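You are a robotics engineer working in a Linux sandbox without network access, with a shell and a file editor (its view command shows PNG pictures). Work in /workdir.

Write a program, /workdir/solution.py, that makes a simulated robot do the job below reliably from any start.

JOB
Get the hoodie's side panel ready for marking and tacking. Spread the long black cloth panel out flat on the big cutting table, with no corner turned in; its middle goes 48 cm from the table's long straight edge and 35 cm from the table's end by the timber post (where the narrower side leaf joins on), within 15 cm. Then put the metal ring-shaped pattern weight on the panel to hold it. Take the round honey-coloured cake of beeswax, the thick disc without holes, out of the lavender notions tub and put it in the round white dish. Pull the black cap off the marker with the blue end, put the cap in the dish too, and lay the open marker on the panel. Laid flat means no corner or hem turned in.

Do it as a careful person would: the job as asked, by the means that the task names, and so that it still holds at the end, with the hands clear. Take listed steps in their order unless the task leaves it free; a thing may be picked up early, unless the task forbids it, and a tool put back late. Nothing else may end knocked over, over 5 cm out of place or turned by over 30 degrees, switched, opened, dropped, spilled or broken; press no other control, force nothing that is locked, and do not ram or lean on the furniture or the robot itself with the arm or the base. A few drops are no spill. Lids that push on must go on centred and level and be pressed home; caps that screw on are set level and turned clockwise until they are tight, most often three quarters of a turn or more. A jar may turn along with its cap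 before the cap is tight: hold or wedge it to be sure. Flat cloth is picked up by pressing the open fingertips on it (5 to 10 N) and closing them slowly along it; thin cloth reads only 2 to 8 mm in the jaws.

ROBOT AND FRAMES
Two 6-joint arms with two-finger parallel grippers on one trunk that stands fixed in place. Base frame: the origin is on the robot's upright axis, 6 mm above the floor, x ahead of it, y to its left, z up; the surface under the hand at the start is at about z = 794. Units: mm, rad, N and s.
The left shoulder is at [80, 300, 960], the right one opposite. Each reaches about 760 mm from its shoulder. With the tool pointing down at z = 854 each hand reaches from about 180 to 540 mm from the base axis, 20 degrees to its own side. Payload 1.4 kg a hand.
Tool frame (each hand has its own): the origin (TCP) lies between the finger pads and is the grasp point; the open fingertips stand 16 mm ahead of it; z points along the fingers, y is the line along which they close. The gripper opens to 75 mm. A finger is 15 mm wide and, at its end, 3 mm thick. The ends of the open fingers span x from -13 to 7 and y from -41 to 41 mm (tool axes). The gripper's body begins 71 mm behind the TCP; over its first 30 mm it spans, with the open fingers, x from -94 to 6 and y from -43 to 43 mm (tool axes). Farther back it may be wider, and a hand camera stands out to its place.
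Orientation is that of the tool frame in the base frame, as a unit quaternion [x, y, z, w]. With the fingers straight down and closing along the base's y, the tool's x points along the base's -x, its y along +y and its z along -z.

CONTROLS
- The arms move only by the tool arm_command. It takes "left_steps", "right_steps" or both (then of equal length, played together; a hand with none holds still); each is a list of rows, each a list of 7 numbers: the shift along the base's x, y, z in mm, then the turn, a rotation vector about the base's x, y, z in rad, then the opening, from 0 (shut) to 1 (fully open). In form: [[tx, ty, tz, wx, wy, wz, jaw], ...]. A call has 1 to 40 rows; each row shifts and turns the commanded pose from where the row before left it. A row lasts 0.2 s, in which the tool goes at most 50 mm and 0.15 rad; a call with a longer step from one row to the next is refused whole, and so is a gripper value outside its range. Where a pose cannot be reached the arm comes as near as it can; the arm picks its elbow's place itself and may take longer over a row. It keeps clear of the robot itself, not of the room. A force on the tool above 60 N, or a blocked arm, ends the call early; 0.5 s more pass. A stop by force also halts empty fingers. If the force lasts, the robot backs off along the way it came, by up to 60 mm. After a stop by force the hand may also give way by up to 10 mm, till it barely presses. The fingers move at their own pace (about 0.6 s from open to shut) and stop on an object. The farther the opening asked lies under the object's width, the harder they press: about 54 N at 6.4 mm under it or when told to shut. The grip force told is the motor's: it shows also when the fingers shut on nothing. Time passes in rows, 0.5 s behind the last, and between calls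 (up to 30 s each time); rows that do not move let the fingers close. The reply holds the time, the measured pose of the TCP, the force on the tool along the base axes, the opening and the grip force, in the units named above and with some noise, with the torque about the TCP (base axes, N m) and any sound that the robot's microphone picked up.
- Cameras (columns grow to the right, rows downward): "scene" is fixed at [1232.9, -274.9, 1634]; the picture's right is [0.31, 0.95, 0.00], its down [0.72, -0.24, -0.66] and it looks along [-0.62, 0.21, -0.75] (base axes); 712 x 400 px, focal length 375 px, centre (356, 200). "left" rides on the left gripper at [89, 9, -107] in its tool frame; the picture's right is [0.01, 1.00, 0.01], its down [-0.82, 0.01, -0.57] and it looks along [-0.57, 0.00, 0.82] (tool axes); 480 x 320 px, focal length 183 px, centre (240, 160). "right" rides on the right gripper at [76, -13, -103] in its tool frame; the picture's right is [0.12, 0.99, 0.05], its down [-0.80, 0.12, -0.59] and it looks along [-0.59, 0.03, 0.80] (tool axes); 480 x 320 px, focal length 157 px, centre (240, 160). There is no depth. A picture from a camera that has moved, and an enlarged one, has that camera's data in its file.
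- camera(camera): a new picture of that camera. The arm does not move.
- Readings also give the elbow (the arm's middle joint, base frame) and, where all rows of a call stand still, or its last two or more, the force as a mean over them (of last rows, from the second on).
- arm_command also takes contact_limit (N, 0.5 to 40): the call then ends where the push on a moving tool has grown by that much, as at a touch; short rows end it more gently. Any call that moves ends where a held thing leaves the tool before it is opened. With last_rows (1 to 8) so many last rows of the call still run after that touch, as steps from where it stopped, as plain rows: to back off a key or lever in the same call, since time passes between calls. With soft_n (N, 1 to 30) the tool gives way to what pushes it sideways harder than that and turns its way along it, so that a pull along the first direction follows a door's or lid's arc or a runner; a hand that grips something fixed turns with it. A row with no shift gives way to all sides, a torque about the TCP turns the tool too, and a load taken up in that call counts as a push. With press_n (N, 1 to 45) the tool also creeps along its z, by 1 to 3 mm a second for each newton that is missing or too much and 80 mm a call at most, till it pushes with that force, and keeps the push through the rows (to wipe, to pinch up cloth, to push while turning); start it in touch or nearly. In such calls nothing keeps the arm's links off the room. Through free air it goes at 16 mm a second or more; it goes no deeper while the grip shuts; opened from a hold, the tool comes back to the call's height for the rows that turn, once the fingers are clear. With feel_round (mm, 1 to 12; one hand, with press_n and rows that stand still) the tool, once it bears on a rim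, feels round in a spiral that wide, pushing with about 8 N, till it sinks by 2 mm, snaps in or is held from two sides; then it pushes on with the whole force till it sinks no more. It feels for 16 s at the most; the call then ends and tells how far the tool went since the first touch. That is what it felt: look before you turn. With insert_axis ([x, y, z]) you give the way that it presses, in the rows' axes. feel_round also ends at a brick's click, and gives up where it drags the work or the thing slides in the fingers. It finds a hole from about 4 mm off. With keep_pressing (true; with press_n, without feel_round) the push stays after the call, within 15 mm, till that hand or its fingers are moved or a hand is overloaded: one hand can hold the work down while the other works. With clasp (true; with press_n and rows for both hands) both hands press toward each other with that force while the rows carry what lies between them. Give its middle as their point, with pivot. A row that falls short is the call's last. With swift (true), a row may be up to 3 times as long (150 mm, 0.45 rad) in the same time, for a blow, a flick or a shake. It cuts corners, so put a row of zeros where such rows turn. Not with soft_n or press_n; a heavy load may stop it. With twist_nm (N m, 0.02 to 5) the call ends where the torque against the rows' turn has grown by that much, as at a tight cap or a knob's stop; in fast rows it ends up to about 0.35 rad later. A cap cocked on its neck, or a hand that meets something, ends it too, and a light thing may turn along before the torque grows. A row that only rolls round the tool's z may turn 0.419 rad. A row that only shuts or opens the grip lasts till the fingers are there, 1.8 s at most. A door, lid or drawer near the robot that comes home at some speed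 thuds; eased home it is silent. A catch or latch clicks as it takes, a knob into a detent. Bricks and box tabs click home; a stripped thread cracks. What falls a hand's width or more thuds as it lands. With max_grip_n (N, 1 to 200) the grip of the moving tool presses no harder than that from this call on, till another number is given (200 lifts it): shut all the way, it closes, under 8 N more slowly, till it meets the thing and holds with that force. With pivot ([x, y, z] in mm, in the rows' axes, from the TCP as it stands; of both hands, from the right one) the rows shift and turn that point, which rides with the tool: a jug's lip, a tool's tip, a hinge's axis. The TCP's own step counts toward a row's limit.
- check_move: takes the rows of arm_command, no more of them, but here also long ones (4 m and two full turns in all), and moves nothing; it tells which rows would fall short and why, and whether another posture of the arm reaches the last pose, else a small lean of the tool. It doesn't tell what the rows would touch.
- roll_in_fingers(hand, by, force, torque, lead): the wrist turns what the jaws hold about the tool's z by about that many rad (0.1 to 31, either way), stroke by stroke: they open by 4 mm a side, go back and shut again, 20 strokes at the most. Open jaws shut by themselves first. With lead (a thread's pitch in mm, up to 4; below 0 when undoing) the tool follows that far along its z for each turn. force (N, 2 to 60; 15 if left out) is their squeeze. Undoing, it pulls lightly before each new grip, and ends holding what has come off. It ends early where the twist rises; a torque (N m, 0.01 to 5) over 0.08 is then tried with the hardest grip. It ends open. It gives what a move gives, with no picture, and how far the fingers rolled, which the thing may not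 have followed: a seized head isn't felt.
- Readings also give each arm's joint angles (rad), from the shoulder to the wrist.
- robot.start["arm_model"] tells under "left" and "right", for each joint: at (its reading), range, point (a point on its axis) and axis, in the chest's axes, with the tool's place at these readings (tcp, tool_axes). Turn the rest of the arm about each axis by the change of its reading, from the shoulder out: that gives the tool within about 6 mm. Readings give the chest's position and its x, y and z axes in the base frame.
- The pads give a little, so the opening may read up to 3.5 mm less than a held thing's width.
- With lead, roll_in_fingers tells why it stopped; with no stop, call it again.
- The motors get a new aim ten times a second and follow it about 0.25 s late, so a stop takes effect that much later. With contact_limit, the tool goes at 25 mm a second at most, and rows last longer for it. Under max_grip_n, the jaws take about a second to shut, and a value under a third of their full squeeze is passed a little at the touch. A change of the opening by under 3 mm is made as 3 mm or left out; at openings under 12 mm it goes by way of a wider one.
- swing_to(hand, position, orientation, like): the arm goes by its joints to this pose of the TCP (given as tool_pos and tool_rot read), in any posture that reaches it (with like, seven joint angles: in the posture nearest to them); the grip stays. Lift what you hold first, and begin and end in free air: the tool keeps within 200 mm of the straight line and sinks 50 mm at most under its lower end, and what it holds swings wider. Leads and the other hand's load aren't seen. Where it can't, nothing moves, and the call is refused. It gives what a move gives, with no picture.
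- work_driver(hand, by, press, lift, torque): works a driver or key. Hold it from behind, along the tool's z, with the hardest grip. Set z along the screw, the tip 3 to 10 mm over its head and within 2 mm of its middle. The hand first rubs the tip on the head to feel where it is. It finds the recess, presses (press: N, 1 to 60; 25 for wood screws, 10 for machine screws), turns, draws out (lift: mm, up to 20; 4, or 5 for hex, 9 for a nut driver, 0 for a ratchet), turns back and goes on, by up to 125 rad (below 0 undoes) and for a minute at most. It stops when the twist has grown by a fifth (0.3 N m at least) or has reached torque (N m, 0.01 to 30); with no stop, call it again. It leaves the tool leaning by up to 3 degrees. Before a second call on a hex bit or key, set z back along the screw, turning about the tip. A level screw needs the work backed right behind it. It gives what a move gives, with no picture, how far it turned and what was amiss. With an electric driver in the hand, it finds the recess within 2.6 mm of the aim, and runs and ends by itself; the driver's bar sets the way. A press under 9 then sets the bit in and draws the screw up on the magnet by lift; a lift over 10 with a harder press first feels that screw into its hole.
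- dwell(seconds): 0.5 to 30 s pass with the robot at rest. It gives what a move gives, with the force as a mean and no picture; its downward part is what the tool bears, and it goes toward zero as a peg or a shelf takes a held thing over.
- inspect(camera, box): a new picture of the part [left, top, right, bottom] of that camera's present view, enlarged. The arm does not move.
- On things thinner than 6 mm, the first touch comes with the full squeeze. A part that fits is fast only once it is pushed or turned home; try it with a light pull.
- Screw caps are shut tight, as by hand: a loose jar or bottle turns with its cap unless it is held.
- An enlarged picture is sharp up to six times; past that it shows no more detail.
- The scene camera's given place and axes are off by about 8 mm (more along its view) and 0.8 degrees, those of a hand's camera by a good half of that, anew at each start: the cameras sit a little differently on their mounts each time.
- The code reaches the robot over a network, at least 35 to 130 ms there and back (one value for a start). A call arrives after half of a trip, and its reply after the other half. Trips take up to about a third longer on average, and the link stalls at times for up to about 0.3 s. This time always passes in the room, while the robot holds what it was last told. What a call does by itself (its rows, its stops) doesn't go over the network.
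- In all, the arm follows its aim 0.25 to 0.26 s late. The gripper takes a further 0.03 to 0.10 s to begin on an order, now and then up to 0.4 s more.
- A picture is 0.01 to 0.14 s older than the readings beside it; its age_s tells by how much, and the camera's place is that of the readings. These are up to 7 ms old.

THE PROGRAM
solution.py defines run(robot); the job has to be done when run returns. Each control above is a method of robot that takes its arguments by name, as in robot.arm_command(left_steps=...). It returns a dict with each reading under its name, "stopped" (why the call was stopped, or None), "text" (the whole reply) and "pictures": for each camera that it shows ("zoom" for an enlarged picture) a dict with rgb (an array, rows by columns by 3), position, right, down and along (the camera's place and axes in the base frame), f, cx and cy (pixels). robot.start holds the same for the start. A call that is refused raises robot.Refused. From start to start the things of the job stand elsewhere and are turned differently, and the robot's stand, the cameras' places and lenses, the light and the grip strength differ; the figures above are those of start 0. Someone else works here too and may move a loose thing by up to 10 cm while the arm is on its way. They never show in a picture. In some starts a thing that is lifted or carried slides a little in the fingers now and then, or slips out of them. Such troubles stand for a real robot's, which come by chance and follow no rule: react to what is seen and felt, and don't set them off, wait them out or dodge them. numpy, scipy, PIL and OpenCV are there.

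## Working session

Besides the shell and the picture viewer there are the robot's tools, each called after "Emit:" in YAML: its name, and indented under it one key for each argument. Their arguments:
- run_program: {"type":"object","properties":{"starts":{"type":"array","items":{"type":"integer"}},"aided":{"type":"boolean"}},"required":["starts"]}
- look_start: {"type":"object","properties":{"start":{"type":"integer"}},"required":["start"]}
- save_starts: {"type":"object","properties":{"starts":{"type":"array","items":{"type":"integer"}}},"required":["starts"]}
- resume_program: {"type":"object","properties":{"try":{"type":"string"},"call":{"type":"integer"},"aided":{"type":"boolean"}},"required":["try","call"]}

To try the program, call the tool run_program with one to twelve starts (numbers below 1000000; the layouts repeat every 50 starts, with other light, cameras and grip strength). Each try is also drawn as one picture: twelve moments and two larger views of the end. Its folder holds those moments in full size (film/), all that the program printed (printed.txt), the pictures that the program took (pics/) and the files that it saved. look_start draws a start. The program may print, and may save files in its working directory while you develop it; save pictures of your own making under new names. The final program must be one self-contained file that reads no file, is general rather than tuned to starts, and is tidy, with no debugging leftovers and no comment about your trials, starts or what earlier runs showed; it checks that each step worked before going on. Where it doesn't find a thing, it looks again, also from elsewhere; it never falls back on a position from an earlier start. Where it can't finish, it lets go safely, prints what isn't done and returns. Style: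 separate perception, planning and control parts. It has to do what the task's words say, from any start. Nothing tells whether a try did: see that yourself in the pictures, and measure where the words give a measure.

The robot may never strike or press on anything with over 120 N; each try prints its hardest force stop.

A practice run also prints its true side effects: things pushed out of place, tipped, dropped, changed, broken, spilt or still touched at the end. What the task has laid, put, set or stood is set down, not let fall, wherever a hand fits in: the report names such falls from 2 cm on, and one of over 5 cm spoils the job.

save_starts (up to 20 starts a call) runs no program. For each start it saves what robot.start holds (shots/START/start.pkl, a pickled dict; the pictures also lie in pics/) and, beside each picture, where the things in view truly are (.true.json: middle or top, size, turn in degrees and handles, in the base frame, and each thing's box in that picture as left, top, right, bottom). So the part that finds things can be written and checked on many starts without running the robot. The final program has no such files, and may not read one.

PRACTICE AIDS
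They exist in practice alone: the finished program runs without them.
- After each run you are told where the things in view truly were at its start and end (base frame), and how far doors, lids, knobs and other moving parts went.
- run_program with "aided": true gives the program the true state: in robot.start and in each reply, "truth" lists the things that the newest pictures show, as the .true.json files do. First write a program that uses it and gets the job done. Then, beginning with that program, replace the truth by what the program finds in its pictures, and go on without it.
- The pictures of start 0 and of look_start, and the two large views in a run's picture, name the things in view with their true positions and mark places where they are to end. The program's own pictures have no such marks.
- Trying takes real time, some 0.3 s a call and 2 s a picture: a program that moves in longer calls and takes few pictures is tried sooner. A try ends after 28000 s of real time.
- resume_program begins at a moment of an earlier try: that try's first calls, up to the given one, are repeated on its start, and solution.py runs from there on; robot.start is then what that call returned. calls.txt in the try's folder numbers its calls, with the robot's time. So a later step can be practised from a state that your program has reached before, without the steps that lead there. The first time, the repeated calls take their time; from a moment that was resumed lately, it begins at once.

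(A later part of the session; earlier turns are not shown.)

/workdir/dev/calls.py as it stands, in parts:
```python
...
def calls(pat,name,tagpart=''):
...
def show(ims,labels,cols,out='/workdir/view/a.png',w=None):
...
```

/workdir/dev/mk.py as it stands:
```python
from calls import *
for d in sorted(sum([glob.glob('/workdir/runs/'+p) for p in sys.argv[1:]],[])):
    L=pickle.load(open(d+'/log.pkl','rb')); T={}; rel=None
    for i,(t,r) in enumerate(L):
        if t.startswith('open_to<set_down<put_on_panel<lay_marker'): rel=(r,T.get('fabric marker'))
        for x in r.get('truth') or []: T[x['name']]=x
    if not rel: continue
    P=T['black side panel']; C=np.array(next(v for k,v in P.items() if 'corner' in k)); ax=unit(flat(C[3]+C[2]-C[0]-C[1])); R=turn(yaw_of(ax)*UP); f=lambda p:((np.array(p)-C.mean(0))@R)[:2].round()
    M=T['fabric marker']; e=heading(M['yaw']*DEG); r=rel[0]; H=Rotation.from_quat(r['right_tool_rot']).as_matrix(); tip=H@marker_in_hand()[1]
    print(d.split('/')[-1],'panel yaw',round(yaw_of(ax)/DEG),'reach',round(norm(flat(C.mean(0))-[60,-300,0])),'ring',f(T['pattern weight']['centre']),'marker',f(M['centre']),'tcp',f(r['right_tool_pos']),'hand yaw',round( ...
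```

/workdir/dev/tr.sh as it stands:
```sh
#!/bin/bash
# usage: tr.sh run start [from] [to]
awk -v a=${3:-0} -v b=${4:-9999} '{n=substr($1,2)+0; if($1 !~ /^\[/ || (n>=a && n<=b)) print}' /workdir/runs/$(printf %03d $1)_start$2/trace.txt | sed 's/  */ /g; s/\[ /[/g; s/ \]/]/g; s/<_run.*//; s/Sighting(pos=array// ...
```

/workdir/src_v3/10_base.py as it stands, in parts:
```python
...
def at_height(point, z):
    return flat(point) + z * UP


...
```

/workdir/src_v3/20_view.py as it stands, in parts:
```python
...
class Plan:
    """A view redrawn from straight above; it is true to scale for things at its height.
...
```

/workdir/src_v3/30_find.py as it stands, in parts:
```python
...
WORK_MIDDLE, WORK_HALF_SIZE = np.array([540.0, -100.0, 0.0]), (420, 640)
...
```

View /workdir/runs/027_start139/film.png

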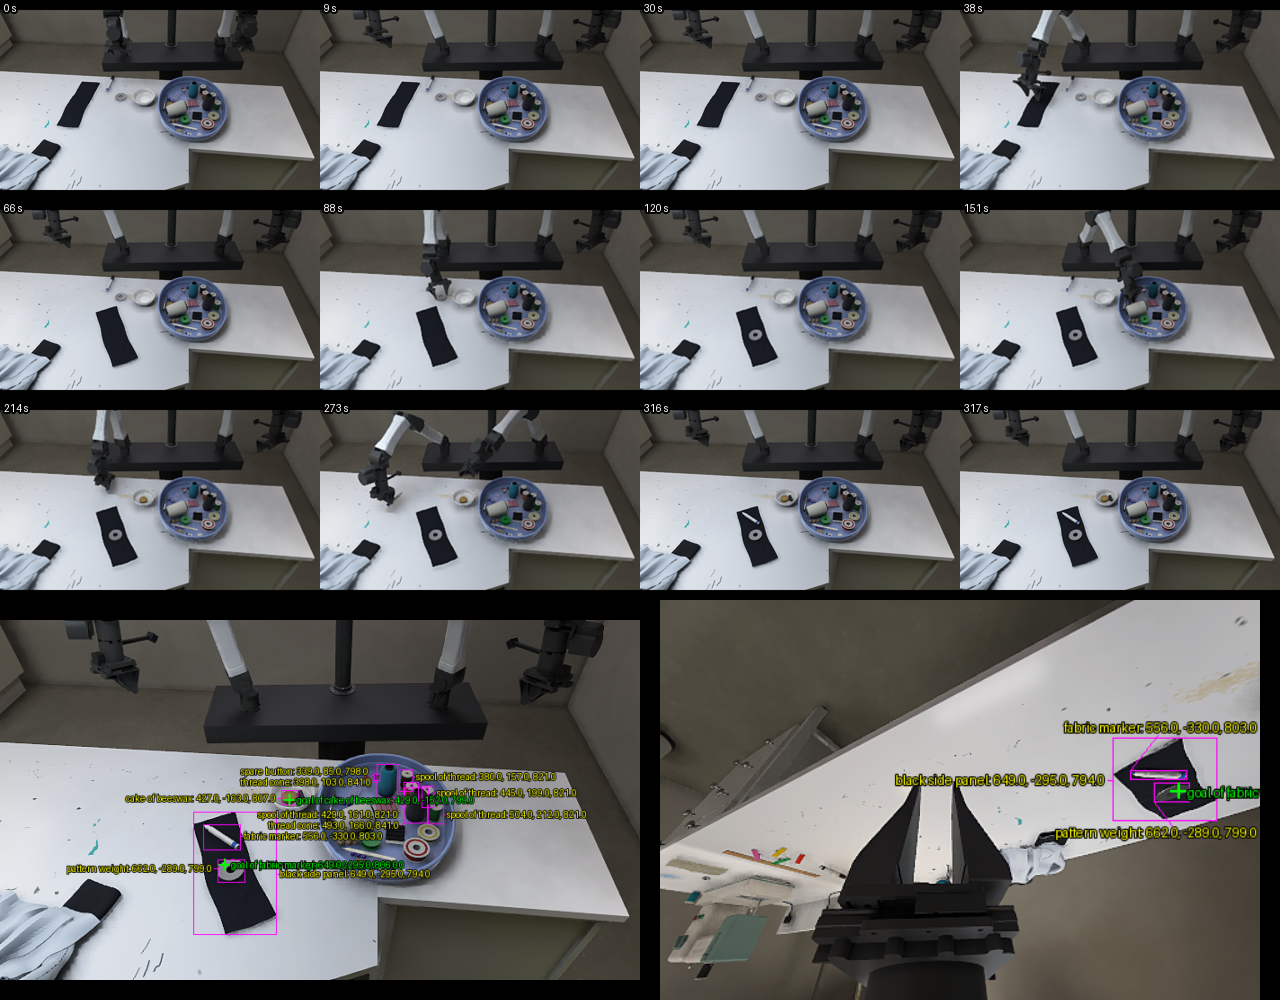

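Emit:
run_program:
  starts: [150,151,152,153,154,155,156,157,158,159,160,161]
  aided: true

```text
start 150: the program ran to its end; ended at 336 s after 244 calls; force stops 0; side effects: none; picture: runs/028_start150/film.png
truly, at the start (base frame, mm): black side panel middle [541.0, -436.0, 795.0], its own corners [[367.0, -392.0, 795.0], [376.0, -504.0, 795.0], [712.0, -474.0, 795.0], [703.0, -363.0, 795.0]], 100% lying open; left end of the cutting table top [759.0, -170.0, 794.0], turned -84.0 degrees; pattern weight middle [344.0, -121.0, 798.0], turned -149.0 degrees; cake of beeswax middle [470.0, 40.0, 806.0], turned -42.0 degrees; sorting dish top [471.0, -114.0, 801.0], turned -71.0 degrees; fabric marker middle [377.0, -321.0, 801.0], turned -69.0 degrees; spool of thread middle [346.0, 206.0, 823.0], turned -87.0 degrees; spool of thread middle [405.0, 257.0, 823.0], turned -87.0 degrees; spool of thread middle [394.0, 217.0, 823.0], turned -87.0 degrees; thread cone middle [371.0, 155.0, 843.0], turned -87.0 degrees; thread cone middle [457.0, 230.0, 843.0], turned -87.0 degrees; spool of thread middle [462.0, 277.0, 823.0], turned -87.0 degrees; spare button middle [315.0, 129.0, 799.0], turned -87.0 degrees; thimble middle [352.0, 105.0, 808.0], turned -87.0 degrees; card of bias binding middle [437.0, 156.0, 803.0], turned -79.0 degrees; spare button middle [322.0, 97.0, 799.0], turned -57.0 degrees
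truly, at the end (base frame, mm): black side panel middle [685.0, -203.0, 795.0], its own corners [[515.0, -257.0, 795.0], [580.0, -347.0, 795.0], [849.0, -145.0, 795.0], [783.0, -55.0, 795.0]], 100% lying open; left end of the cutting table top [759.0, -170.0, 794.0], turned -84.0 degrees; pattern weight middle [689.0, -193.0, 800.0], turned -164.0 degrees; cake of beeswax middle [482.0, -120.0, 809.0], turned -47.0 degrees; sorting dish top [470.0, -124.0, 801.0], turned -71.0 degrees; fabric marker middle [601.0, -261.0, 804.0], turned -23.0 degrees; spool of thread middle [410.0, 262.0, 823.0], turned -86.0 degrees; spool of thread middle [351.0, 211.0, 823.0], turned -86.0 degrees; spool of thread middle [467.0, 283.0, 823.0], turned -86.0 degrees; spool of thread middle [400.0, 222.0, 823.0], turned -86.0 degrees; thread cone middle [462.0, 235.0, 843.0], turned -86.0 degrees; thread cone middle [377.0, 159.0, 843.0], turned -86.0 degrees; reel of ribbon middle [525.0, 267.0, 805.0], turned -86.0 degrees; spare button middle [321.0, 133.0, 799.0], turned -86.0 degrees; card of bias binding middle [443.0, 161.0, 803.0], turned -78.0 degrees; thimble middle [358.0, 110.0, 808.0], turned -86.0 degrees
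truly, parts that move: top left chest drawer slides from 0 (shut) to 323 (open) mm: 0 at the start, 0 to 0 on the way, 0 at the end
putting the beeswax in the dish: the right hand cannot reach there

start 151: the program ran to its end; ended at 296 s after 214 calls; force stops 0; side effects: none; picture: runs/028_start151/film.png
truly, at the start (base frame, mm): black side panel middle [446.0, -496.0, 795.0], its own corners [[284.0, -420.0, 795.0], [271.0, -531.0, 795.0], [607.0, -565.0, 795.0], [619.0, -454.0, 795.0]], 100% lying open; left end of the cutting table top [710.0, -275.0, 794.0], turned -94.0 degrees; pattern weight middle [270.0, -174.0, 798.0], turned -91.0 degrees; cake of beeswax middle [467.0, -7.0, 806.0], turned -75.0 degrees; sorting dish top [416.0, -164.0, 801.0], turned -101.0 degrees; fabric marker middle [292.0, -359.0, 801.0], turned -86.0 degrees; spool of thread middle [372.0, 177.0, 823.0], turned -96.0 degrees; spool of thread middle [439.0, 217.0, 823.0], turned -96.0 degrees; sorting dish middle [416.0, -164.0, 812.0], turned -101.0 degrees; spool of thread middle [422.0, 180.0, 823.0], turned -96.0 degrees; thread cone middle [388.0, 122.0, 843.0], turned -96.0 degrees; marker cap middle [237.0, -362.0, 801.0], turned -86.0 degrees; thread cone middle [485.0, 182.0, 843.0], turned -96.0 degrees; spool of thread middle [498.0, 228.0, 823.0], turned -96.0 degrees; spare button middle [329.0, 106.0, 799.0], turned -96.0 degrees; thimble middle [361.0, 76.0, 808.0], turned -96.0 degrees
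truly, at the end (base frame, mm): black side panel middle [614.0, -283.0, 795.0], its own corners [[436.0, -297.0, 795.0], [481.0, -400.0, 795.0], [787.0, -264.0, 795.0], [744.0, -161.0, 795.0]], 100% lying open; left end of the cutting table top [710.0, -275.0, 794.0], turned -94.0 degrees; pattern weight middle [616.0, -291.0, 800.0], turned -79.0 degrees; cake of beeswax middle [428.0, -165.0, 809.0], turned -10.0 degrees; sorting dish top [416.0, -165.0, 801.0], turned -96.0 degrees; fabric marker middle [523.0, -339.0, 804.0], turned -32.0 degrees; spool of thread middle [439.0, 217.0, 823.0], turned -96.0 degrees; spool of thread middle [422.0, 180.0, 823.0], turned -96.0 degrees; spool of thread middle [498.0, 228.0, 823.0], turned -96.0 degrees; thread cone middle [485.0, 182.0, 843.0], turned -96.0 degrees; thread cone middle [388.0, 122.0, 843.0], turned -96.0 degrees
truly, parts that move: top left chest drawer slides from 0 (shut) to 323 (open) mm: 0 at the start, 0 to 0 on the way, 0 at the end

start 152: the program ran to its end; ended at 285 s after 210 calls; force stops 0; side effects: none; picture: runs/028_start152/film.png
truly, at the start (base frame, mm): black side panel middle [415.0, -396.0, 798.0], its own corners [[251.0, -325.0, 798.0], [242.0, -437.0, 798.0], [578.0, -460.0, 798.0], [587.0, -349.0, 798.0]], 100% lying open; left end of the cutting table top [672.0, -167.0, 797.0], turned -93.0 degrees; pattern weight middle [410.0, -245.0, 801.0], turned -11.0 degrees; cake of beeswax middle [431.0, 79.0, 809.0], turned 77.0 degrees; sorting dish top [374.0, -61.0, 804.0], turned -93.0 degrees; fabric marker middle [259.0, -258.0, 805.0], turned -92.0 degrees; spool of thread middle [327.0, 258.0, 826.0], turned -93.0 degrees; thread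 cone middle [346.0, 204.0, 846.0], turned -93.0 degrees; spool of thread middle [376.0, 263.0, 826.0], turned -93.0 degrees; spool of thread middle [391.0, 301.0, 826.0], turned -93.0 degrees; thread cone middle [440.0, 268.0, 846.0], turned -93.0 degrees; spool of thread middle [450.0, 315.0, 826.0], turned -93.0 degrees; spare button middle [288.0, 185.0, 802.0], turned -93.0 degrees; thimble middle [321.0, 157.0, 811.0], turned -93.0 degrees; sorting dish middle [374.0, -61.0, 815.0], turned -93.0 degrees; marker cap middle [204.0, -255.0, 804.0], turned -92.0 degrees
truly, at the end (base frame, mm): black side panel middle [640.0, -203.0, 798.0], its own corners [[474.0, -267.0, 798.0], [547.0, -353.0, 798.0], [799.0, -131.0, 798.0], [723.0, -48.0, 798.0]], 100% lying open; left end of the cutting table top [672.0, -167.0, 797.0], turned -93.0 degrees; pattern weight middle [664.0, -174.0, 804.0], turned -10.0 degrees; cake of beeswax middle [387.0, -60.0, 812.0], turned 100.0 degrees; sorting dish top [375.0, -65.0, 804.0], turned -91.0 degrees; fabric marker middle [590.0, -237.0, 807.0], turned -21.0 degrees; spool of thread middle [392.0, 303.0, 826.0], turned -92.0 degrees; spool of thread middle [328.0, 259.0, 826.0], turned -92.0 degrees; spool of thread middle [378.0, 265.0, 826.0], turned -92.0 degrees; spool of thread middle [451.0, 318.0, 826.0], turned -92.0 degrees; thread cone middle [441.0, 271.0, 846.0], turned -92.0 degrees; thread cone middle [348.0, 205.0, 846.0], turned -92.0 degrees; reel of ribbon middle [507.0, 296.0, 808.0], turned -92.0 degrees; card of bias binding middle [414.0, 199.0, 806.0], turned -84.0 degrees; thimble middle [324.0, 158.0, 811.0], turned -92.0 degrees; notions tub middle [453.0, 189.0, 823.0], turned -92.0 degrees

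start 153: the program ran to its end; ended at 325 s after 234 calls; force stops 0; side effects: none; picture: runs/028_start153/film.png
truly, at the start (base frame, mm): black side panel middle [477.0, -463.0, 801.0], its own corners [[311.0, -395.0, 801.0], [304.0, -507.0, 801.0], [640.0, -524.0, 801.0], [647.0, -413.0, 801.0]], 100% lying open; left end of the cutting table top [729.0, -229.0, 800.0], turned -91.0 degrees; pattern weight middle [473.0, -269.0, 804.0], turned -36.0 degrees; cake of beeswax middle [501.0, 29.0, 812.0], turned 86.0 degrees; sorting dish top [447.0, -137.0, 807.0], turned -88.0 degrees; fabric marker middle [332.0, -333.0, 807.0], turned -91.0 degrees; spool of thread middle [410.0, 236.0, 829.0], turned -79.0 degrees; spool of thread middle [463.0, 263.0, 829.0], turned -79.0 degrees; thread cone middle [464.0, 216.0, 849.0], turned -79.0 degrees; spool of thread middle [404.0, 195.0, 829.0], turned -79.0 degrees; spool of thread middle [357.0, 178.0, 829.0], turned -79.0 degrees; reel of ribbon middle [523.0, 254.0, 811.0], turned -79.0 degrees; thread cone middle [389.0, 130.0, 849.0], turned -79.0 degrees; sorting dish middle [447.0, -137.0, 818.0], turned -88.0 degrees; card of bias binding middle [454.0, 139.0, 809.0], turned -71.0 degrees; notions tub middle [494.0, 138.0, 826.0], turned -79.0 degrees
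truly, at the end (base frame, mm): black side panel middle [642.0, -286.0, 801.0], its own corners [[477.0, -356.0, 801.0], [552.0, -440.0, 801.0], [800.0, -211.0, 801.0], [725.0, -129.0, 801.0]], 100% lying open; left end of the cutting table top [729.0, -229.0, 800.0], turned -91.0 degrees; pattern weight middle [668.0, -272.0, 806.0], turned -68.0 degrees; cake of beeswax middle [459.0, -145.0, 815.0], turned 66.0 degrees; sorting dish top [457.0, -133.0, 807.0], turned -89.0 degrees; fabric marker middle [596.0, -335.0, 810.0], turned -20.0 degrees; spool of thread middle [465.0, 268.0, 829.0], turned -79.0 degrees; spool of thread middle [360.0, 181.0, 829.0], turned -79.0 degrees; spool of thread middle [406.0, 199.0, 829.0], turned -79.0 degrees; thread cone middle [466.0, 220.0, 849.0], turned -79.0 degrees; reel of ribbon middle [524.0, 260.0, 811.0], turned -79.0 degrees; thread cone middle [392.0, 134.0, 849.0], turned -79.0 degrees; spare button middle [340.0, 101.0, 805.0], turned -79.0 degrees; card of bias binding middle [457.0, 144.0, 809.0], turned -70.0 degrees
weighting the panel: the ring weight slipped out of the fingers
pulling the cap off: the marker is out of the right hand's reach

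start 154: the program ran to its end; ended at 305 s after 217 calls; force stops 0; side effects: none; picture: runs/028_start154/film.png
truly, at the start (base frame, mm): black side panel middle [446.0, -488.0, 802.0], its own corners [[279.0, -421.0, 801.0], [273.0, -533.0, 801.0], [610.0, -548.0, 801.0], [616.0, -436.0, 801.0]], 100% lying open; left end of the cutting table top [696.0, -252.0, 800.0], turned -91.0 degrees; pattern weight middle [421.0, -332.0, 804.0], turned -173.0 degrees; cake of beeswax middle [415.0, 11.0, 812.0], turned -3.0 degrees; sorting dish top [414.0, -152.0, 807.0], turned -77.0 degrees; fabric marker middle [305.0, -359.0, 808.0], turned -97.0 degrees; spool of thread middle [337.0, 203.0, 829.0], turned -101.0 degrees; spool of thread middle [407.0, 237.0, 829.0], turned -101.0 degrees; spool of thread middle [387.0, 201.0, 829.0], turned -101.0 degrees; thread cone middle [348.0, 147.0, 849.0], turned -101.0 degrees; marker cap middle [251.0, -351.0, 808.0], turned -97.0 degrees; thread cone middle [450.0, 198.0, 849.0], turned -101.0 degrees; sorting dish middle [414.0, -152.0, 818.0], turned -77.0 degrees; spool of thread middle [467.0, 242.0, 829.0], turned -101.0 degrees; spare button middle [288.0, 136.0, 806.0], turned -101.0 degrees; thimble middle [317.0, 104.0, 814.0], turned -101.0 degrees
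truly, at the end (base frame, mm): black side panel middle [655.0, -278.0, 802.0], its own corners [[488.0, -340.0, 802.0], [558.0, -427.0, 801.0], [816.0, -211.0, 801.0], [745.0, -125.0, 801.0]], 100% lying open; left end of the cutting table top [696.0, -252.0, 800.0], turned -91.0 degrees; pattern weight middle [678.0, -256.0, 807.0], turned -175.0 degrees; cake of beeswax middle [427.0, -147.0, 817.0], turned 5.0 degrees; sorting dish top [417.0, -157.0, 807.0], turned -77.0 degrees; fabric marker middle [603.0, -314.0, 810.0], turned -21.0 degrees; spool of thread middle [410.0, 242.0, 829.0], turned -100.0 degrees; spool of thread middle [340.0, 207.0, 829.0], turned -100.0 degrees; spool of thread middle [390.0, 206.0, 829.0], turned -100.0 degrees; spool of thread middle [470.0, 248.0, 829.0], turned -100.0 degrees; thread cone middle [454.0, 203.0, 849.0], turned -100.0 degrees; thread cone middle [353.0, 151.0, 849.0], turned -100.0 degrees; reel of ribbon middle [522.0, 218.0, 811.0], turned -100.0 degrees; card of bias binding middle [417.0, 136.0, 809.0], turned -92.0 degrees

start 155: the program ran to its end; ended at 293 s after 214 calls; force stops 0; side effects: none; picture: runs/028_start155/film.png
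truly, at the start (base frame, mm): black side panel middle [433.0, -417.0, 792.0], its own corners [[275.0, -334.0, 792.0], [257.0, -445.0, 792.0], [590.0, -494.0, 792.0], [608.0, -383.0, 792.0]], 100% lying open; left end of the cutting table top [707.0, -208.0, 791.0], turned -97.0 degrees; pattern weight middle [316.0, -161.0, 794.0], turned 143.0 degrees; cake of beeswax middle [460.0, 86.0, 802.0], turned 69.0 degrees; sorting dish top [425.0, -95.0, 797.0], turned -93.0 degrees; fabric marker middle [300.0, -274.0, 798.0], turned -101.0 degrees; thread cone middle [396.0, 223.0, 839.0], turned -102.0 degrees; spool of thread middle [386.0, 280.0, 819.0], turned -102.0 degrees; spool of thread middle [435.0, 277.0, 819.0], turned -102.0 degrees; spare button middle [336.0, 214.0, 796.0], turned -102.0 degrees; marker cap middle [246.0, -263.0, 798.0], turned -101.0 degrees; spool of thread middle [457.0, 312.0, 819.0], turned -102.0 degrees; thimble middle [364.0, 181.0, 805.0], turned -102.0 degrees; spare button middle [333.0, 181.0, 796.0], turned -72.0 degrees; sorting dish middle [425.0, -95.0, 809.0], turned -93.0 degrees; thread cone middle [499.0, 272.0, 839.0], turned -102.0 degrees
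truly, at the end (base frame, mm): black side panel middle [648.0, -236.0, 792.0], its own corners [[471.0, -238.0, 792.0], [508.0, -344.0, 792.0], [822.0, -225.0, 792.0], [783.0, -121.0, 792.0]], 100% lying open; left end of the cutting table top [707.0, -208.0, 791.0], turned -97.0 degrees; pattern weight middle [660.0, -234.0, 797.0], turned 111.0 degrees; cake of beeswax middle [430.0, -92.0, 805.0], turned 77.0 degrees; sorting dish top [426.0, -82.0, 797.0], turned -90.0 degrees; fabric marker middle [553.0, -275.0, 801.0], turned -40.0 degrees; spool of thread middle [386.0, 280.0, 819.0], turned -102.0 degrees; spool of thread middle [457.0, 312.0, 819.0], turned -102.0 degrees; spool of thread middle [436.0, 277.0, 819.0], turned -102.0 degrees; thread cone middle [396.0, 223.0, 839.0], turned -102.0 degrees; spool of thread middle [517.0, 316.0, 819.0], turned -102.0 degrees; thread cone middle [499.0, 272.0, 839.0], turned -102.0 degrees; thimble middle [364.0, 181.0, 805.0], turned -102.0 degrees; card of bias binding middle [460.0, 206.0, 800.0], turned -94.0 degrees; reel of ribbon middle [568.0, 285.0, 801.0], turned -102.0 degrees; ribbed plastic tag middle [392.0, 134.0, 796.0], turned -127.0 degrees

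start 156: the program ran to its end; ended at 344 s after 226 calls; force stops 0; side effects: none; picture: runs/028_start156/film.png
truly, at the start (base frame, mm): black side panel middle [433.0, -519.0, 792.0], its own corners [[271.0, -442.0, 792.0], [258.0, -553.0, 792.0], [593.0, -589.0, 792.0], [607.0, -478.0, 792.0]], 100% lying open; left end of the cutting table top [698.0, -299.0, 791.0], turned -95.0 degrees; pattern weight middle [285.0, -258.0, 794.0], turned -124.0 degrees; cake of beeswax middle [422.0, 3.0, 802.0], turned 127.0 degrees; sorting dish top [415.0, -194.0, 797.0], turned -114.0 degrees; fabric marker middle [293.0, -381.0, 798.0], turned -78.0 degrees; thimble middle [344.0, 113.0, 805.0], turned -112.0 degrees; big purple bead middle [377.0, 11.0, 803.0], turned -112.0 degrees; ribbed plastic tag middle [363.0, 62.0, 796.0], turned -137.0 degrees; spare button middle [313.0, 118.0, 796.0], turned -82.0 degrees; thread cone middle [382.0, 149.0, 839.0], turned -112.0 degrees; marker cap middle [239.0, -390.0, 798.0], turned -78.0 degrees; chalk pencil middle [388.0, -13.0, 800.0], turned 70.0 degrees; spare button middle [321.0, 150.0, 796.0], turned -112.0 degrees; sorting dish middle [415.0, -194.0, 809.0], turned -114.0 degrees; thread cone middle [477.0, 12.0, 827.0], turned 24.0 degrees
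truly, at the end (base frame, mm): black side panel middle [657.0, -330.0, 792.0], its own corners [[480.0, -302.0, 792.0], [500.0, -413.0, 792.0], [829.0, -355.0, 792.0], [813.0, -244.0, 792.0]], 100% lying open; left end of the cutting table top [698.0, -299.0, 791.0], turned -95.0 degrees; pattern weight middle [652.0, -318.0, 797.0], turned -127.0 degrees; cake of beeswax middle [429.0, -199.0, 805.0], turned 144.0 degrees; sorting dish top [416.0, -198.0, 797.0], turned -111.0 degrees; fabric marker middle [560.0, -341.0, 801.0], turned -112.0 degrees; spool of thread middle [382.0, 206.0, 819.0], turned -112.0 degrees; spool of thread middle [458.0, 226.0, 819.0], turned -112.0 degrees; spool of thread middle [431.0, 195.0, 819.0], turned -112.0 degrees; thread cone middle [382.0, 149.0, 839.0], turned -112.0 degrees; spool of thread middle [518.0, 220.0, 819.0], turned -112.0 degrees; thread cone middle [492.0, 179.0, 839.0], turned -112.0 degrees; thimble middle [344.0, 113.0, 805.0], turned -112.0 degrees; card of bias binding middle [442.0, 121.0, 800.0], turned -104.0 degrees
truly, parts that move: top left chest drawer slides from 0 (shut) to 323 (open) mm: 0 at the start, 0 to 0 on the way, 0 at the end

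start 157: the program ran to its end; ended at 290 s after 209 calls; force stops 0; side effects: none; picture: runs/028_start157/film.png
truly, at the start (base frame, mm): black side panel middle [469.0, -446.0, 799.0], its own corners [[303.0, -379.0, 799.0], [297.0, -491.0, 799.0], [634.0, -506.0, 799.0], [640.0, -394.0, 799.0]], 100% lying open; left end of the cutting table top [720.0, -210.0, 797.0], turned -91.0 degrees; pattern weight middle [465.0, -261.0, 801.0], turned 134.0 degrees; cake of beeswax middle [434.0, 59.0, 809.0], turned 48.0 degrees; sorting dish top [434.0, -125.0, 804.0], turned -78.0 degrees; fabric marker middle [328.0, -316.0, 805.0], turned -90.0 degrees; big purple bead middle [389.0, 60.0, 810.0], turned -103.0 degrees; thimble middle [339.0, 156.0, 812.0], turned -103.0 degrees; spare button middle [309.0, 156.0, 802.0], turned -73.0 degrees; ribbed plastic tag middle [366.0, 108.0, 803.0], turned -128.0 degrees; marker cap middle [273.0, -315.0, 805.0], turned -90.0 degrees; thread cone middle [372.0, 197.0, 846.0], turned -103.0 degrees; sorting dish middle [434.0, -125.0, 815.0], turned -78.0 degrees; chalk pencil middle [403.0, 38.0, 807.0], turned 79.0 degrees; spare button middle [311.0, 189.0, 803.0], turned -103.0 degrees; thread cone middle [487.0, 77.0, 833.0], turned 33.0 degrees
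truly, at the end (base frame, mm): black side panel middle [648.0, -254.0, 799.0], its own corners [[482.0, -322.0, 799.0], [556.0, -406.0, 799.0], [806.0, -181.0, 799.0], [733.0, -97.0, 799.0]], 100% lying open; left end of the cutting table top [720.0, -210.0, 797.0], turned -91.0 degrees; pattern weight middle [667.0, -233.0, 804.0], turned 125.0 degrees; cake of beeswax middle [444.0, -125.0, 812.0], turned 92.0 degrees; sorting dish top [437.0, -134.0, 804.0], turned -76.0 degrees; fabric marker middle [581.0, -302.0, 808.0], turned -27.0 degrees; spool of thread middle [363.0, 254.0, 826.0], turned -103.0 degrees; spool of thread middle [434.0, 286.0, 826.0], turned -103.0 degrees; spool of thread middle [413.0, 251.0, 826.0], turned -103.0 degrees; thread cone middle [372.0, 198.0, 846.0], turned -103.0 degrees; spool of thread middle [495.0, 289.0, 826.0], turned -103.0 degrees; thread cone middle [476.0, 245.0, 846.0], turned -103.0 degrees; card of bias binding middle [436.0, 179.0, 807.0], turned -95.0 degrees; reel of ribbon middle [545.0, 256.0, 808.0], turned -103.0 degrees; notions tub middle [471.0, 162.0, 823.0], turned -103.0 degrees; ribbed plastic tag middle [366.0, 108.0, 803.0], turned -128.0 degrees

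start 158: the program ran to its end; ended at 273 s after 210 calls; force stops 0; side effects: none; picture: runs/028_start158/film.png
truly, at the start (base frame, mm): black side panel middle [490.0, -504.0, 794.0], its own corners [[326.0, -432.0, 794.0], [316.0, -543.0, 794.0], [652.0, -569.0, 794.0], [662.0, -458.0, 794.0]], 100% lying open; left end of the cutting table top [748.0, -277.0, 793.0], turned -93.0 degrees; pattern weight middle [436.0, -324.0, 796.0], turned -89.0 degrees; cake of beeswax middle [505.0, -30.0, 804.0], turned 61.0 degrees; sorting dish top [450.0, -177.0, 799.0], turned -90.0 degrees; fabric marker middle [331.0, -379.0, 800.0], turned -109.0 degrees; sorting dish middle [450.0, -177.0, 811.0], turned -90.0 degrees; marker cap middle [280.0, -359.0, 800.0], turned -109.0 degrees; spool of thread middle [398.0, 148.0, 821.0], turned -92.0 degrees; spool of thread middle [462.0, 192.0, 821.0], turned -92.0 degrees; spool of thread middle [447.0, 154.0, 821.0], turned -92.0 degrees; thread cone middle [418.0, 94.0, 841.0], turned -92.0 degrees; thread cone middle [510.0, 160.0, 841.0], turned -92.0 degrees; spool of thread middle [520.0, 207.0, 821.0], turned -92.0 degrees; spare button middle [360.0, 75.0, 798.0], turned -92.0 degrees; big purple bead middle [460.0, -37.0, 805.0], turned -92.0 degrees
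truly, at the end (base frame, mm): black side panel middle [652.0, -307.0, 794.0], its own corners [[485.0, -369.0, 794.0], [555.0, -456.0, 794.0], [813.0, -239.0, 794.0], [742.0, -153.0, 794.0]], 100% lying open; left end of the cutting table top [748.0, -277.0, 793.0], turned -93.0 degrees; pattern weight middle [664.0, -283.0, 799.0], turned -98.0 degrees; cake of beeswax middle [462.0, -190.0, 810.0], turned 37.0 degrees; sorting dish top [461.0, -174.0, 799.0], turned -89.0 degrees; fabric marker middle [580.0, -353.0, 803.0], turned -24.0 degrees; spool of thread middle [463.0, 197.0, 821.0], turned -91.0 degrees; spool of thread middle [401.0, 151.0, 821.0], turned -91.0 degrees; spool of thread middle [450.0, 158.0, 821.0], turned -91.0 degrees; spool of thread middle [522.0, 213.0, 821.0], turned -91.0 degrees; thread cone middle [513.0, 166.0, 841.0], turned -91.0 degrees; thread cone middle [421.0, 98.0, 841.0], turned -91.0 degrees
truly, parts that move: top left chest drawer slides from 0 (shut) to 323 (open) mm: 0 at the start, 0 to 0 on the way, 0 at the end

start 159: the program ran to its end; ended at 319 s after 215 calls; force stops 0; side effects: none; picture: runs/028_start159/film.png
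truly, at the start (base frame, mm): black side panel middle [494.0, -447.0, 798.0], its own corners [[325.0, -386.0, 798.0], [323.0, -498.0, 798.0], [660.0, -500.0, 798.0], [662.0, -389.0, 798.0]], 100% lying open; left end of the cutting table top [736.0, -202.0, 797.0], turned -89.0 degrees; pattern weight middle [450.0, -298.0, 801.0], turned 34.0 degrees; cake of beeswax middle [488.0, 34.0, 809.0], turned -158.0 degrees; sorting dish top [451.0, -124.0, 804.0], turned -102.0 degrees; fabric marker middle [328.0, -311.0, 804.0], turned -83.0 degrees; spool of thread middle [410.0, 246.0, 826.0], turned -83.0 degrees; spool of thread middle [354.0, 192.0, 826.0], turned -83.0 degrees; spool of thread middle [402.0, 206.0, 826.0], turned -83.0 degrees; marker cap middle [273.0, -317.0, 804.0], turned -83.0 degrees; thread cone middle [463.0, 222.0, 846.0], turned -83.0 degrees; thread cone middle [382.0, 142.0, 846.0], turned -83.0 degrees; spool of thread middle [466.0, 270.0, 826.0], turned -83.0 degrees; sorting dish middle [451.0, -124.0, 815.0], turned -102.0 degrees; spare button middle [328.0, 113.0, 802.0], turned -83.0 degrees; card of bias binding middle [448.0, 147.0, 806.0], turned -75.0 degrees
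truly, at the end (base frame, mm): black side panel middle [641.0, -233.0, 798.0], its own corners [[510.0, -355.0, 798.0], [609.0, -408.0, 798.0], [765.0, -110.0, 798.0], [667.0, -57.0, 798.0]], 100% lying open; left end of the cutting table top [736.0, -202.0, 797.0], turned -89.0 degrees; pattern weight middle [642.0, -202.0, 803.0], turned 41.0 degrees; cake of beeswax middle [462.0, -135.0, 812.0], turned -170.0 degrees; sorting dish top [460.0, -122.0, 804.0], turned -102.0 degrees; fabric marker middle [589.0, -300.0, 807.0], turned -3.0 degrees; spool of thread middle [411.0, 249.0, 826.0], turned -83.0 degrees; spool of thread middle [467.0, 273.0, 826.0], turned -83.0 degrees; spool of thread middle [356.0, 194.0, 826.0], turned -83.0 degrees; spool of thread middle [403.0, 208.0, 826.0], turned -83.0 degrees; thread cone middle [465.0, 225.0, 846.0], turned -83.0 degrees; thread cone middle [385.0, 144.0, 846.0], turned -83.0 degrees; reel of ribbon middle [526.0, 261.0, 808.0], turned -83.0 degrees; spare button middle [331.0, 115.0, 802.0], turned -83.0 degrees; card of bias binding middle [450.0, 150.0, 806.0], turned -75.0 degrees; thimble middle [369.0, 94.0, 811.0], turned -83.0 degrees
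truly, parts that move: top left chest drawer slides from 0 (shut) to 323 (open) mm: 0 at the start, 0 to 0 on the way, 0 at the end

start 160: the program ran to its end; ended at 316 s after 225 calls; force stops 0; side effects: none; picture: runs/028_start160/film.png
truly, at the start (base frame, mm): black side panel middle [530.0, -507.0, 804.0], its own corners [[363.0, -442.0, 804.0], [358.0, -553.0, 804.0], [695.0, -566.0, 804.0], [700.0, -454.0, 804.0]], 100% lying open; left end of the cutting table top [779.0, -269.0, 803.0], turned -91.0 degrees; pattern weight middle [530.0, -287.0, 807.0], turned 158.0 degrees; cake of beeswax middle [523.0, -5.0, 815.0], turned -91.0 degrees; sorting dish top [489.0, -162.0, 810.0], turned -81.0 degrees; fabric marker middle [374.0, -384.0, 810.0], turned -102.0 degrees; spool of thread middle [446.0, 208.0, 832.0], turned -84.0 degrees; marker cap middle [321.0, -371.0, 810.0], turned -102.0 degrees; spool of thread middle [502.0, 231.0, 832.0], turned -84.0 degrees; spool of thread middle [438.0, 167.0, 832.0], turned -84.0 degrees; spool of thread middle [390.0, 154.0, 832.0], turned -84.0 degrees; thread cone middle [499.0, 183.0, 852.0], turned -84.0 degrees; sorting dish middle [489.0, -162.0, 821.0], turned -81.0 degrees; reel of ribbon middle [561.0, 217.0, 814.0], turned -84.0 degrees; thread cone middle [418.0, 104.0, 852.0], turned -84.0 degrees; card of bias binding middle [484.0, 108.0, 812.0], turned -76.0 degrees
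truly, at the end (base frame, mm): black side panel middle [668.0, -284.0, 804.0], its own corners [[531.0, -396.0, 804.0], [625.0, -457.0, 804.0], [795.0, -165.0, 804.0], [697.0, -110.0, 804.0]], 100% lying open; left end of the cutting table top [779.0, -269.0, 803.0], turned -91.0 degrees; pattern weight middle [652.0, -272.0, 809.0], turned 88.0 degrees; cake of beeswax middle [498.0, -172.0, 818.0], turned -107.0 degrees; sorting dish top [490.0, -162.0, 810.0], turned -84.0 degrees; fabric marker middle [692.0, -241.0, 813.0], turned 8.0 degrees; spool of thread middle [446.0, 208.0, 832.0], turned -84.0 degrees; spool of thread middle [502.0, 231.0, 832.0], turned -84.0 degrees; spool of thread middle [438.0, 167.0, 832.0], turned -84.0 degrees; thread cone middle [499.0, 183.0, 852.0], turned -84.0 degrees; thread cone middle [418.0, 104.0, 852.0], turned -84.0 degrees; reel of ribbon middle [561.0, 218.0, 814.0], turned -84.0 degrees

start 161: the program ran to its end; ended at 324 s after 229 calls; force stops 0; side effects: none; picture: runs/028_start161/film.png
truly, at the start (base frame, mm): black side panel middle [556.0, -478.0, 807.0], its own corners [[381.0, -436.0, 806.0], [391.0, -547.0, 806.0], [727.0, -515.0, 806.0], [717.0, -403.0, 806.0]], 100% lying open; left end of the cutting table top [771.0, -210.0, 805.0], turned -83.0 degrees; pattern weight middle [345.0, -202.0, 809.0], turned 155.0 degrees; cake of beeswax middle [490.0, 1.0, 817.0], turned 8.0 degrees; sorting dish top [482.0, -149.0, 812.0], turned -79.0 degrees; fabric marker middle [390.0, -379.0, 813.0], turned -89.0 degrees; spool of thread middle [450.0, 234.0, 834.0], turned -79.0 degrees; spool of thread middle [396.0, 206.0, 834.0], turned -79.0 degrees; marker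 cap middle [335.0, -379.0, 813.0], turned -89.0 degrees; thread cone middle [451.0, 187.0, 854.0], turned -79.0 degrees; spool of thread middle [391.0, 166.0, 834.0], turned -79.0 degrees; reel of ribbon middle [509.0, 226.0, 816.0], turned -79.0 degrees; spool of thread middle [344.0, 148.0, 834.0], turned -79.0 degrees; sorting dish middle [482.0, -149.0, 823.0], turned -79.0 degrees; thread cone middle [376.0, 100.0, 854.0], turned -79.0 degrees; card of bias binding middle [442.0, 110.0, 814.0], turned -71.0 degrees
truly, at the end (base frame, mm): black side panel middle [692.0, -227.0, 807.0], its own corners [[540.0, -321.0, 806.0], [626.0, -393.0, 806.0], [837.0, -129.0, 806.0], [750.0, -59.0, 806.0]], 100% lying open; left end of the cutting table top [771.0, -210.0, 805.0], turned -83.0 degrees; pattern weight middle [672.0, -229.0, 812.0], turned 141.0 degrees; cake of beeswax middle [495.0, -157.0, 820.0], turned -14.0 degrees; sorting dish top [488.0, -147.0, 812.0], turned -81.0 degrees; fabric marker middle [711.0, -193.0, 815.0], turned 18.0 degrees; spool of thread middle [396.0, 206.0, 834.0], turned -79.0 degrees; spool of thread middle [450.0, 234.0, 834.0], turned -79.0 degrees; spool of thread middle [391.0, 165.0, 834.0], turned -79.0 degrees; spool of thread middle [345.0, 148.0, 834.0], turned -79.0 degrees; thread cone middle [451.0, 186.0, 854.0], turned -79.0 degrees; reel of ribbon middle [510.0, 225.0, 816.0], turned -79.0 degrees; thread cone middle [377.0, 100.0, 854.0], turned -79.0 degrees
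truly, parts that move: top left chest drawer slides from 0 (shut) to 323 (open) mm: 0 at the start, 0 to 0 on the way, 0 at the end
```

```bash
cd /workdir; python3 dev/sum.py 28 | sed 's/| rim[^|]*//'
```

```text
150 miss 81/ 115 115 88 87 | calNone 0 | held .92 | pull 18 | dish [377, 13, 21, 11, 21] | None wax wax wax wax wax | heard pop | 67:weight52@line/travel 216:dish9@open_to/put_in_dish
151 miss 96/ 101 101 101 96 | calNone 0 | held .98 | pull 28 | dish [8, 19, 12, 19] | None  | heard pop | 
152 miss 48/ 45 45 45 45 | calNone 0 | held .89 | pull 14 | dish [9, 21, 13, 21] | None  | heard pop | 
153 miss 104/ 103 103 103 101 | calNone 0 | held .95 | pull 14 | dish [9, 22, 13, 22] | None wax | heard pop | 
154 miss 49/ 48 48 48 43 | calNone 1 | held .9 | pull 25 | dish [11, 20, 15, 20] | None  | heard pop | 
155 miss 65/ 77 77 77 71 | calNone 0 | held  | pull 14 | dish [9, 19, 11, 19] | None wax | heard pop | 185:dish9@open_to/put_in_dish
156 miss 51/ 56 56 56 54 | calNone 0 | held .97 | pull 21 | dish [9, 20, 12, 20] | None wax wax wax | heard pop | 51:weight44@hand_view/weight_panel 52:weight34@line/travel
157 miss 84/ 82 82 82 80 | calNone 0 | held .87 | pull 24 | dish [12, 20, 10, 20] | None  | heard pop | 180:dish8@open_to/put_in_dish
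158 miss 101/ 105 105 105 104 | calNone 0 | held .94 | pull 17 | dish [10, 16, 16, 16] | None  | heard pop | 181:dish5@open_to/put_in_dish
159 miss 100/ 100 100 100 100 | calNone 0 | held .81 | pull 14 | dish [8, 21, 14, 21] | None wax wax | heard pop | 
160 miss 112/ 147 147 110 108 | calNone 1 | held .7 | pull 14 | dish [8, 21, 13, 20] | None  | heard pop | 198:dish7@open_to/put_in_dish
161 miss 81/ 122 122 89 90 | calNone 0 | held .91 | pull 14 | dish [7, 18, 13, 18] | None table_end | heard pop | 197:dish6@open_to/put_in_dish
```

```bash
cd /workdir/dev; cat > ends.py <<'EOF'
from calls import *
from PIL import Image
ims=[];labs=[]
for d in sorted(glob.glob('/workdir/runs/'+sys.argv[1])):
    pat=d.split('/')[-1]
    last=None
    for x in calls(pat,'find_marker','is_on_panel'): last=x
    dish=None
    for x in calls(pat,'find_dish','is_in_dish'): dish=x
    row=[]
    for x,h in ((last,170),(dish,85)):
        if x is None: row.append(np.zeros((200,200,3))); continue
        lab,v,a,T,_=x; p=Plan(v,at_height(a[1] if a[1] is not None else WORK_MIDDLE,a[0]),h,h/100); row.append(cv2.resize((np.clip(p.rgb,0,1.2)**0.7*210*p.seen[...,None])[::-1,::-1],(200,200)))
    ims.append(np.hstack(row)); labs.append(pat.split('start')[1])
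show(ims,labs,4)
EOF
python3 ends.py '028*'; python3 mk.py '028*'; W=175 ./tr.sh 28 150 | grep -B7 -A3 "cannot reach"; W=175 ./tr.sh 28 153 | grep -B7 -A6 "out of the right"
```

```text
028_start150 panel yaw -143 reach 630 ring [-11.  -2.] marker [101.  -1.] tcp [ 70. -19.] hand yaw 67 roll -21 pitch 0 before [99. -2.] -23.0
028_start151 panel yaw -156 reach 552 ring [ 1. 11.] marker [105.  17.] tcp [74. -2.] hand yaw 53 roll 0 pitch 0 before [104.  17.] -32.0
028_start152 panel yaw -139 reach 584 ring [-38.  -1.] marker [59. -2.] tcp [ 30. -18.] hand yaw 72 roll -11 pitch 0 before [60. -3.] -21.0
028_start153 panel yaw -137 reach 579 ring [-30.  11.] marker [66.  9.] tcp [33. -8.] hand yaw 72 roll -12 pitch -1 before [66. 10.] -20.0
028_start154 panel yaw -140 reach 592 ring [-33.   2.] marker [62. -2.] tcp [ 33. -17.] hand yaw 70 roll -11 pitch 0 before [62. -1.] -21.0
028_start155 panel yaw -159 reach 590 ring [-12.   7.] marker [102.   7.] tcp [73. -9.] hand yaw 51 roll -1 pitch 0 before [99.  8.] -40.0
028_start156 panel yaw -170 reach 596 ring [  2. -11.] marker [96. -4.] tcp [73.  7.] hand yaw -21 roll 11 pitch 0 before [97. -5.] -112.0
028_start157 panel yaw -138 reach 586 ring [-29.   1.] marker [81. -5.] tcp [ 50. -15.] hand yaw 62 roll -11 pitch 0 before [81. -5.] -27.0
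028_start158 panel yaw -140 reach 589 ring [-25.  -6.] marker [84. -7.] tcp [ 49. -19.] hand yaw 69 roll -11 pitch 0 before [83. -6.] -24.0
028_start159 panel yaw -118 reach 582 ring [-29. -10.] marker [ 82. -12.] tcp [ 46. -16.] hand yaw 92 roll -11 pitch 0 before [ 83. -11.] -3.0
028_start160 panel yaw -120 reach 602 ring [ -4. -14.] marker [-51.   5.] tcp [-88.  -6.] hand yaw 100 roll -32 pitch 0 before [-49.   5.] 8.0
028_start161 panel yaw -129 reach 633 ring [ 13. -10.] marker [-40.  -3.] tcp [-51. -34.] hand yaw 111 roll -32 pitch 0 before [-34.  -6.] 18.0
[97] t=143 r n=4 [687. -193.3 818.5] lag [-0.6 0.4 -4.3] [-0.1 0.3 0.1] o 70.7 lift_off<set_down<put_on_panel<weight_panel<attemp
[98] t=145 r n=4 [682.5 -192.8 847.3] lag [-2.8 1.8 -16.8] [-0.2 1.4 0.3] o 70.7 line<move<lift_off<set_down<put_on_panel<weight_pa
[99] t=150 r n=23 [168.4 -600.9 999.2] lag [-1.6 -0.9 -0.8] [-0.3 0.2 0.2] o 70.7 travel<park<is_laid<is_on_panel<attempt
[100] find_ring ([677.4, -196.4, 801.5]), axis=None, up=None)
[101] find_panel (array([673. , -206.5, 794.5]), 37, 335, 35948)
[101] on panel ring weight [-52.6]
[102] find_wax ([196.5, 81.6, 811.5]), axis=array([-0.9, -0.3, 0.]), up=None)
[102] PRINT putting the beeswax in the dish: the right hand cannot reach there
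[104] find_dish ([463.4, -117.9, 829.5]), axis=None, up=None)
[106] find_wax ([285. , 214.3, 811.5]), axis=array([-0.1, 1. , 0.]), up=None)
[106] in dish beeswax [-178.4 332.3 -18.]
[156] t=221 r n=4 [455.2 -138.9 869.8] lag [-4.4 -2.5 -6.3] [-0.4 0.7 -0.2] o 53.0 line<move<lift_off<set_down<put_in_dish<move_wax<a
[157] t=226 r n=22 [166.9 -601.4 994.2] lag [-3.1 -1.4 -5.8] [0.7 0.4 -0.] o 53.0 travel<park<is_laid<is_in_dish<attempt
[158] find_dish ([464.5, -132.5, 836.9]), axis=None, up=None)
[159] in dish beeswax [7.4 -4.2 -18.]
[160] find_marker ([388.7, -329.9, 812.9]), axis=array([-1. , 0.1, 0.]), up=None)
[161] t=230 r n=16 [366.7 -330.5 899.3] lag [-0.9 -1.7 1.6] [0.5 -0.2 0.1] o 46.3 travel<close_in<take<fetch<pull_cap<attempt
[162] find_marker ([387. , -335.7, 812.9]), axis=array([1. , -0.2, 0.]), up=None)
[162] PRINT pulling the cap off: the marker is out of the right hand's reach
[164] find_marker ([388.9, -329.7, 812.9]), axis=array([-1., 0., 0.]), up=None)
[165] t=234 r n=1 [366.3 -329.6 896.6] lag [-2.4 -2.3 0.5] [0.3 -0.2 -0.1] o 46.3 line<move<travel<close_in<take<fetch<pull_cap
[166] find_marker ([386.7, -335.6, 812.9]), axis=array([-1., 0., 0.]), up=None)
[167] t=235 r n=1 [366.1 -334.5 869.] lag [-1.9 -1.2 1.9] [-0.1 -0.6 -0.3] o 46.3 line<move<travel<close_in<take<fetch<pull_cap
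[168] find_marker ([385.9, -337.1, 812.9]), axis=array([-1., 0., 0.]), up=None)
[169] t=236 r n=2 [365.5 -338. 847.7] lag [-1.2 -2. 3.9] [-0.4 -0.5 -0.1] o 46.3 line<move<touch_down<take<fetch<pull_cap<attempt
```

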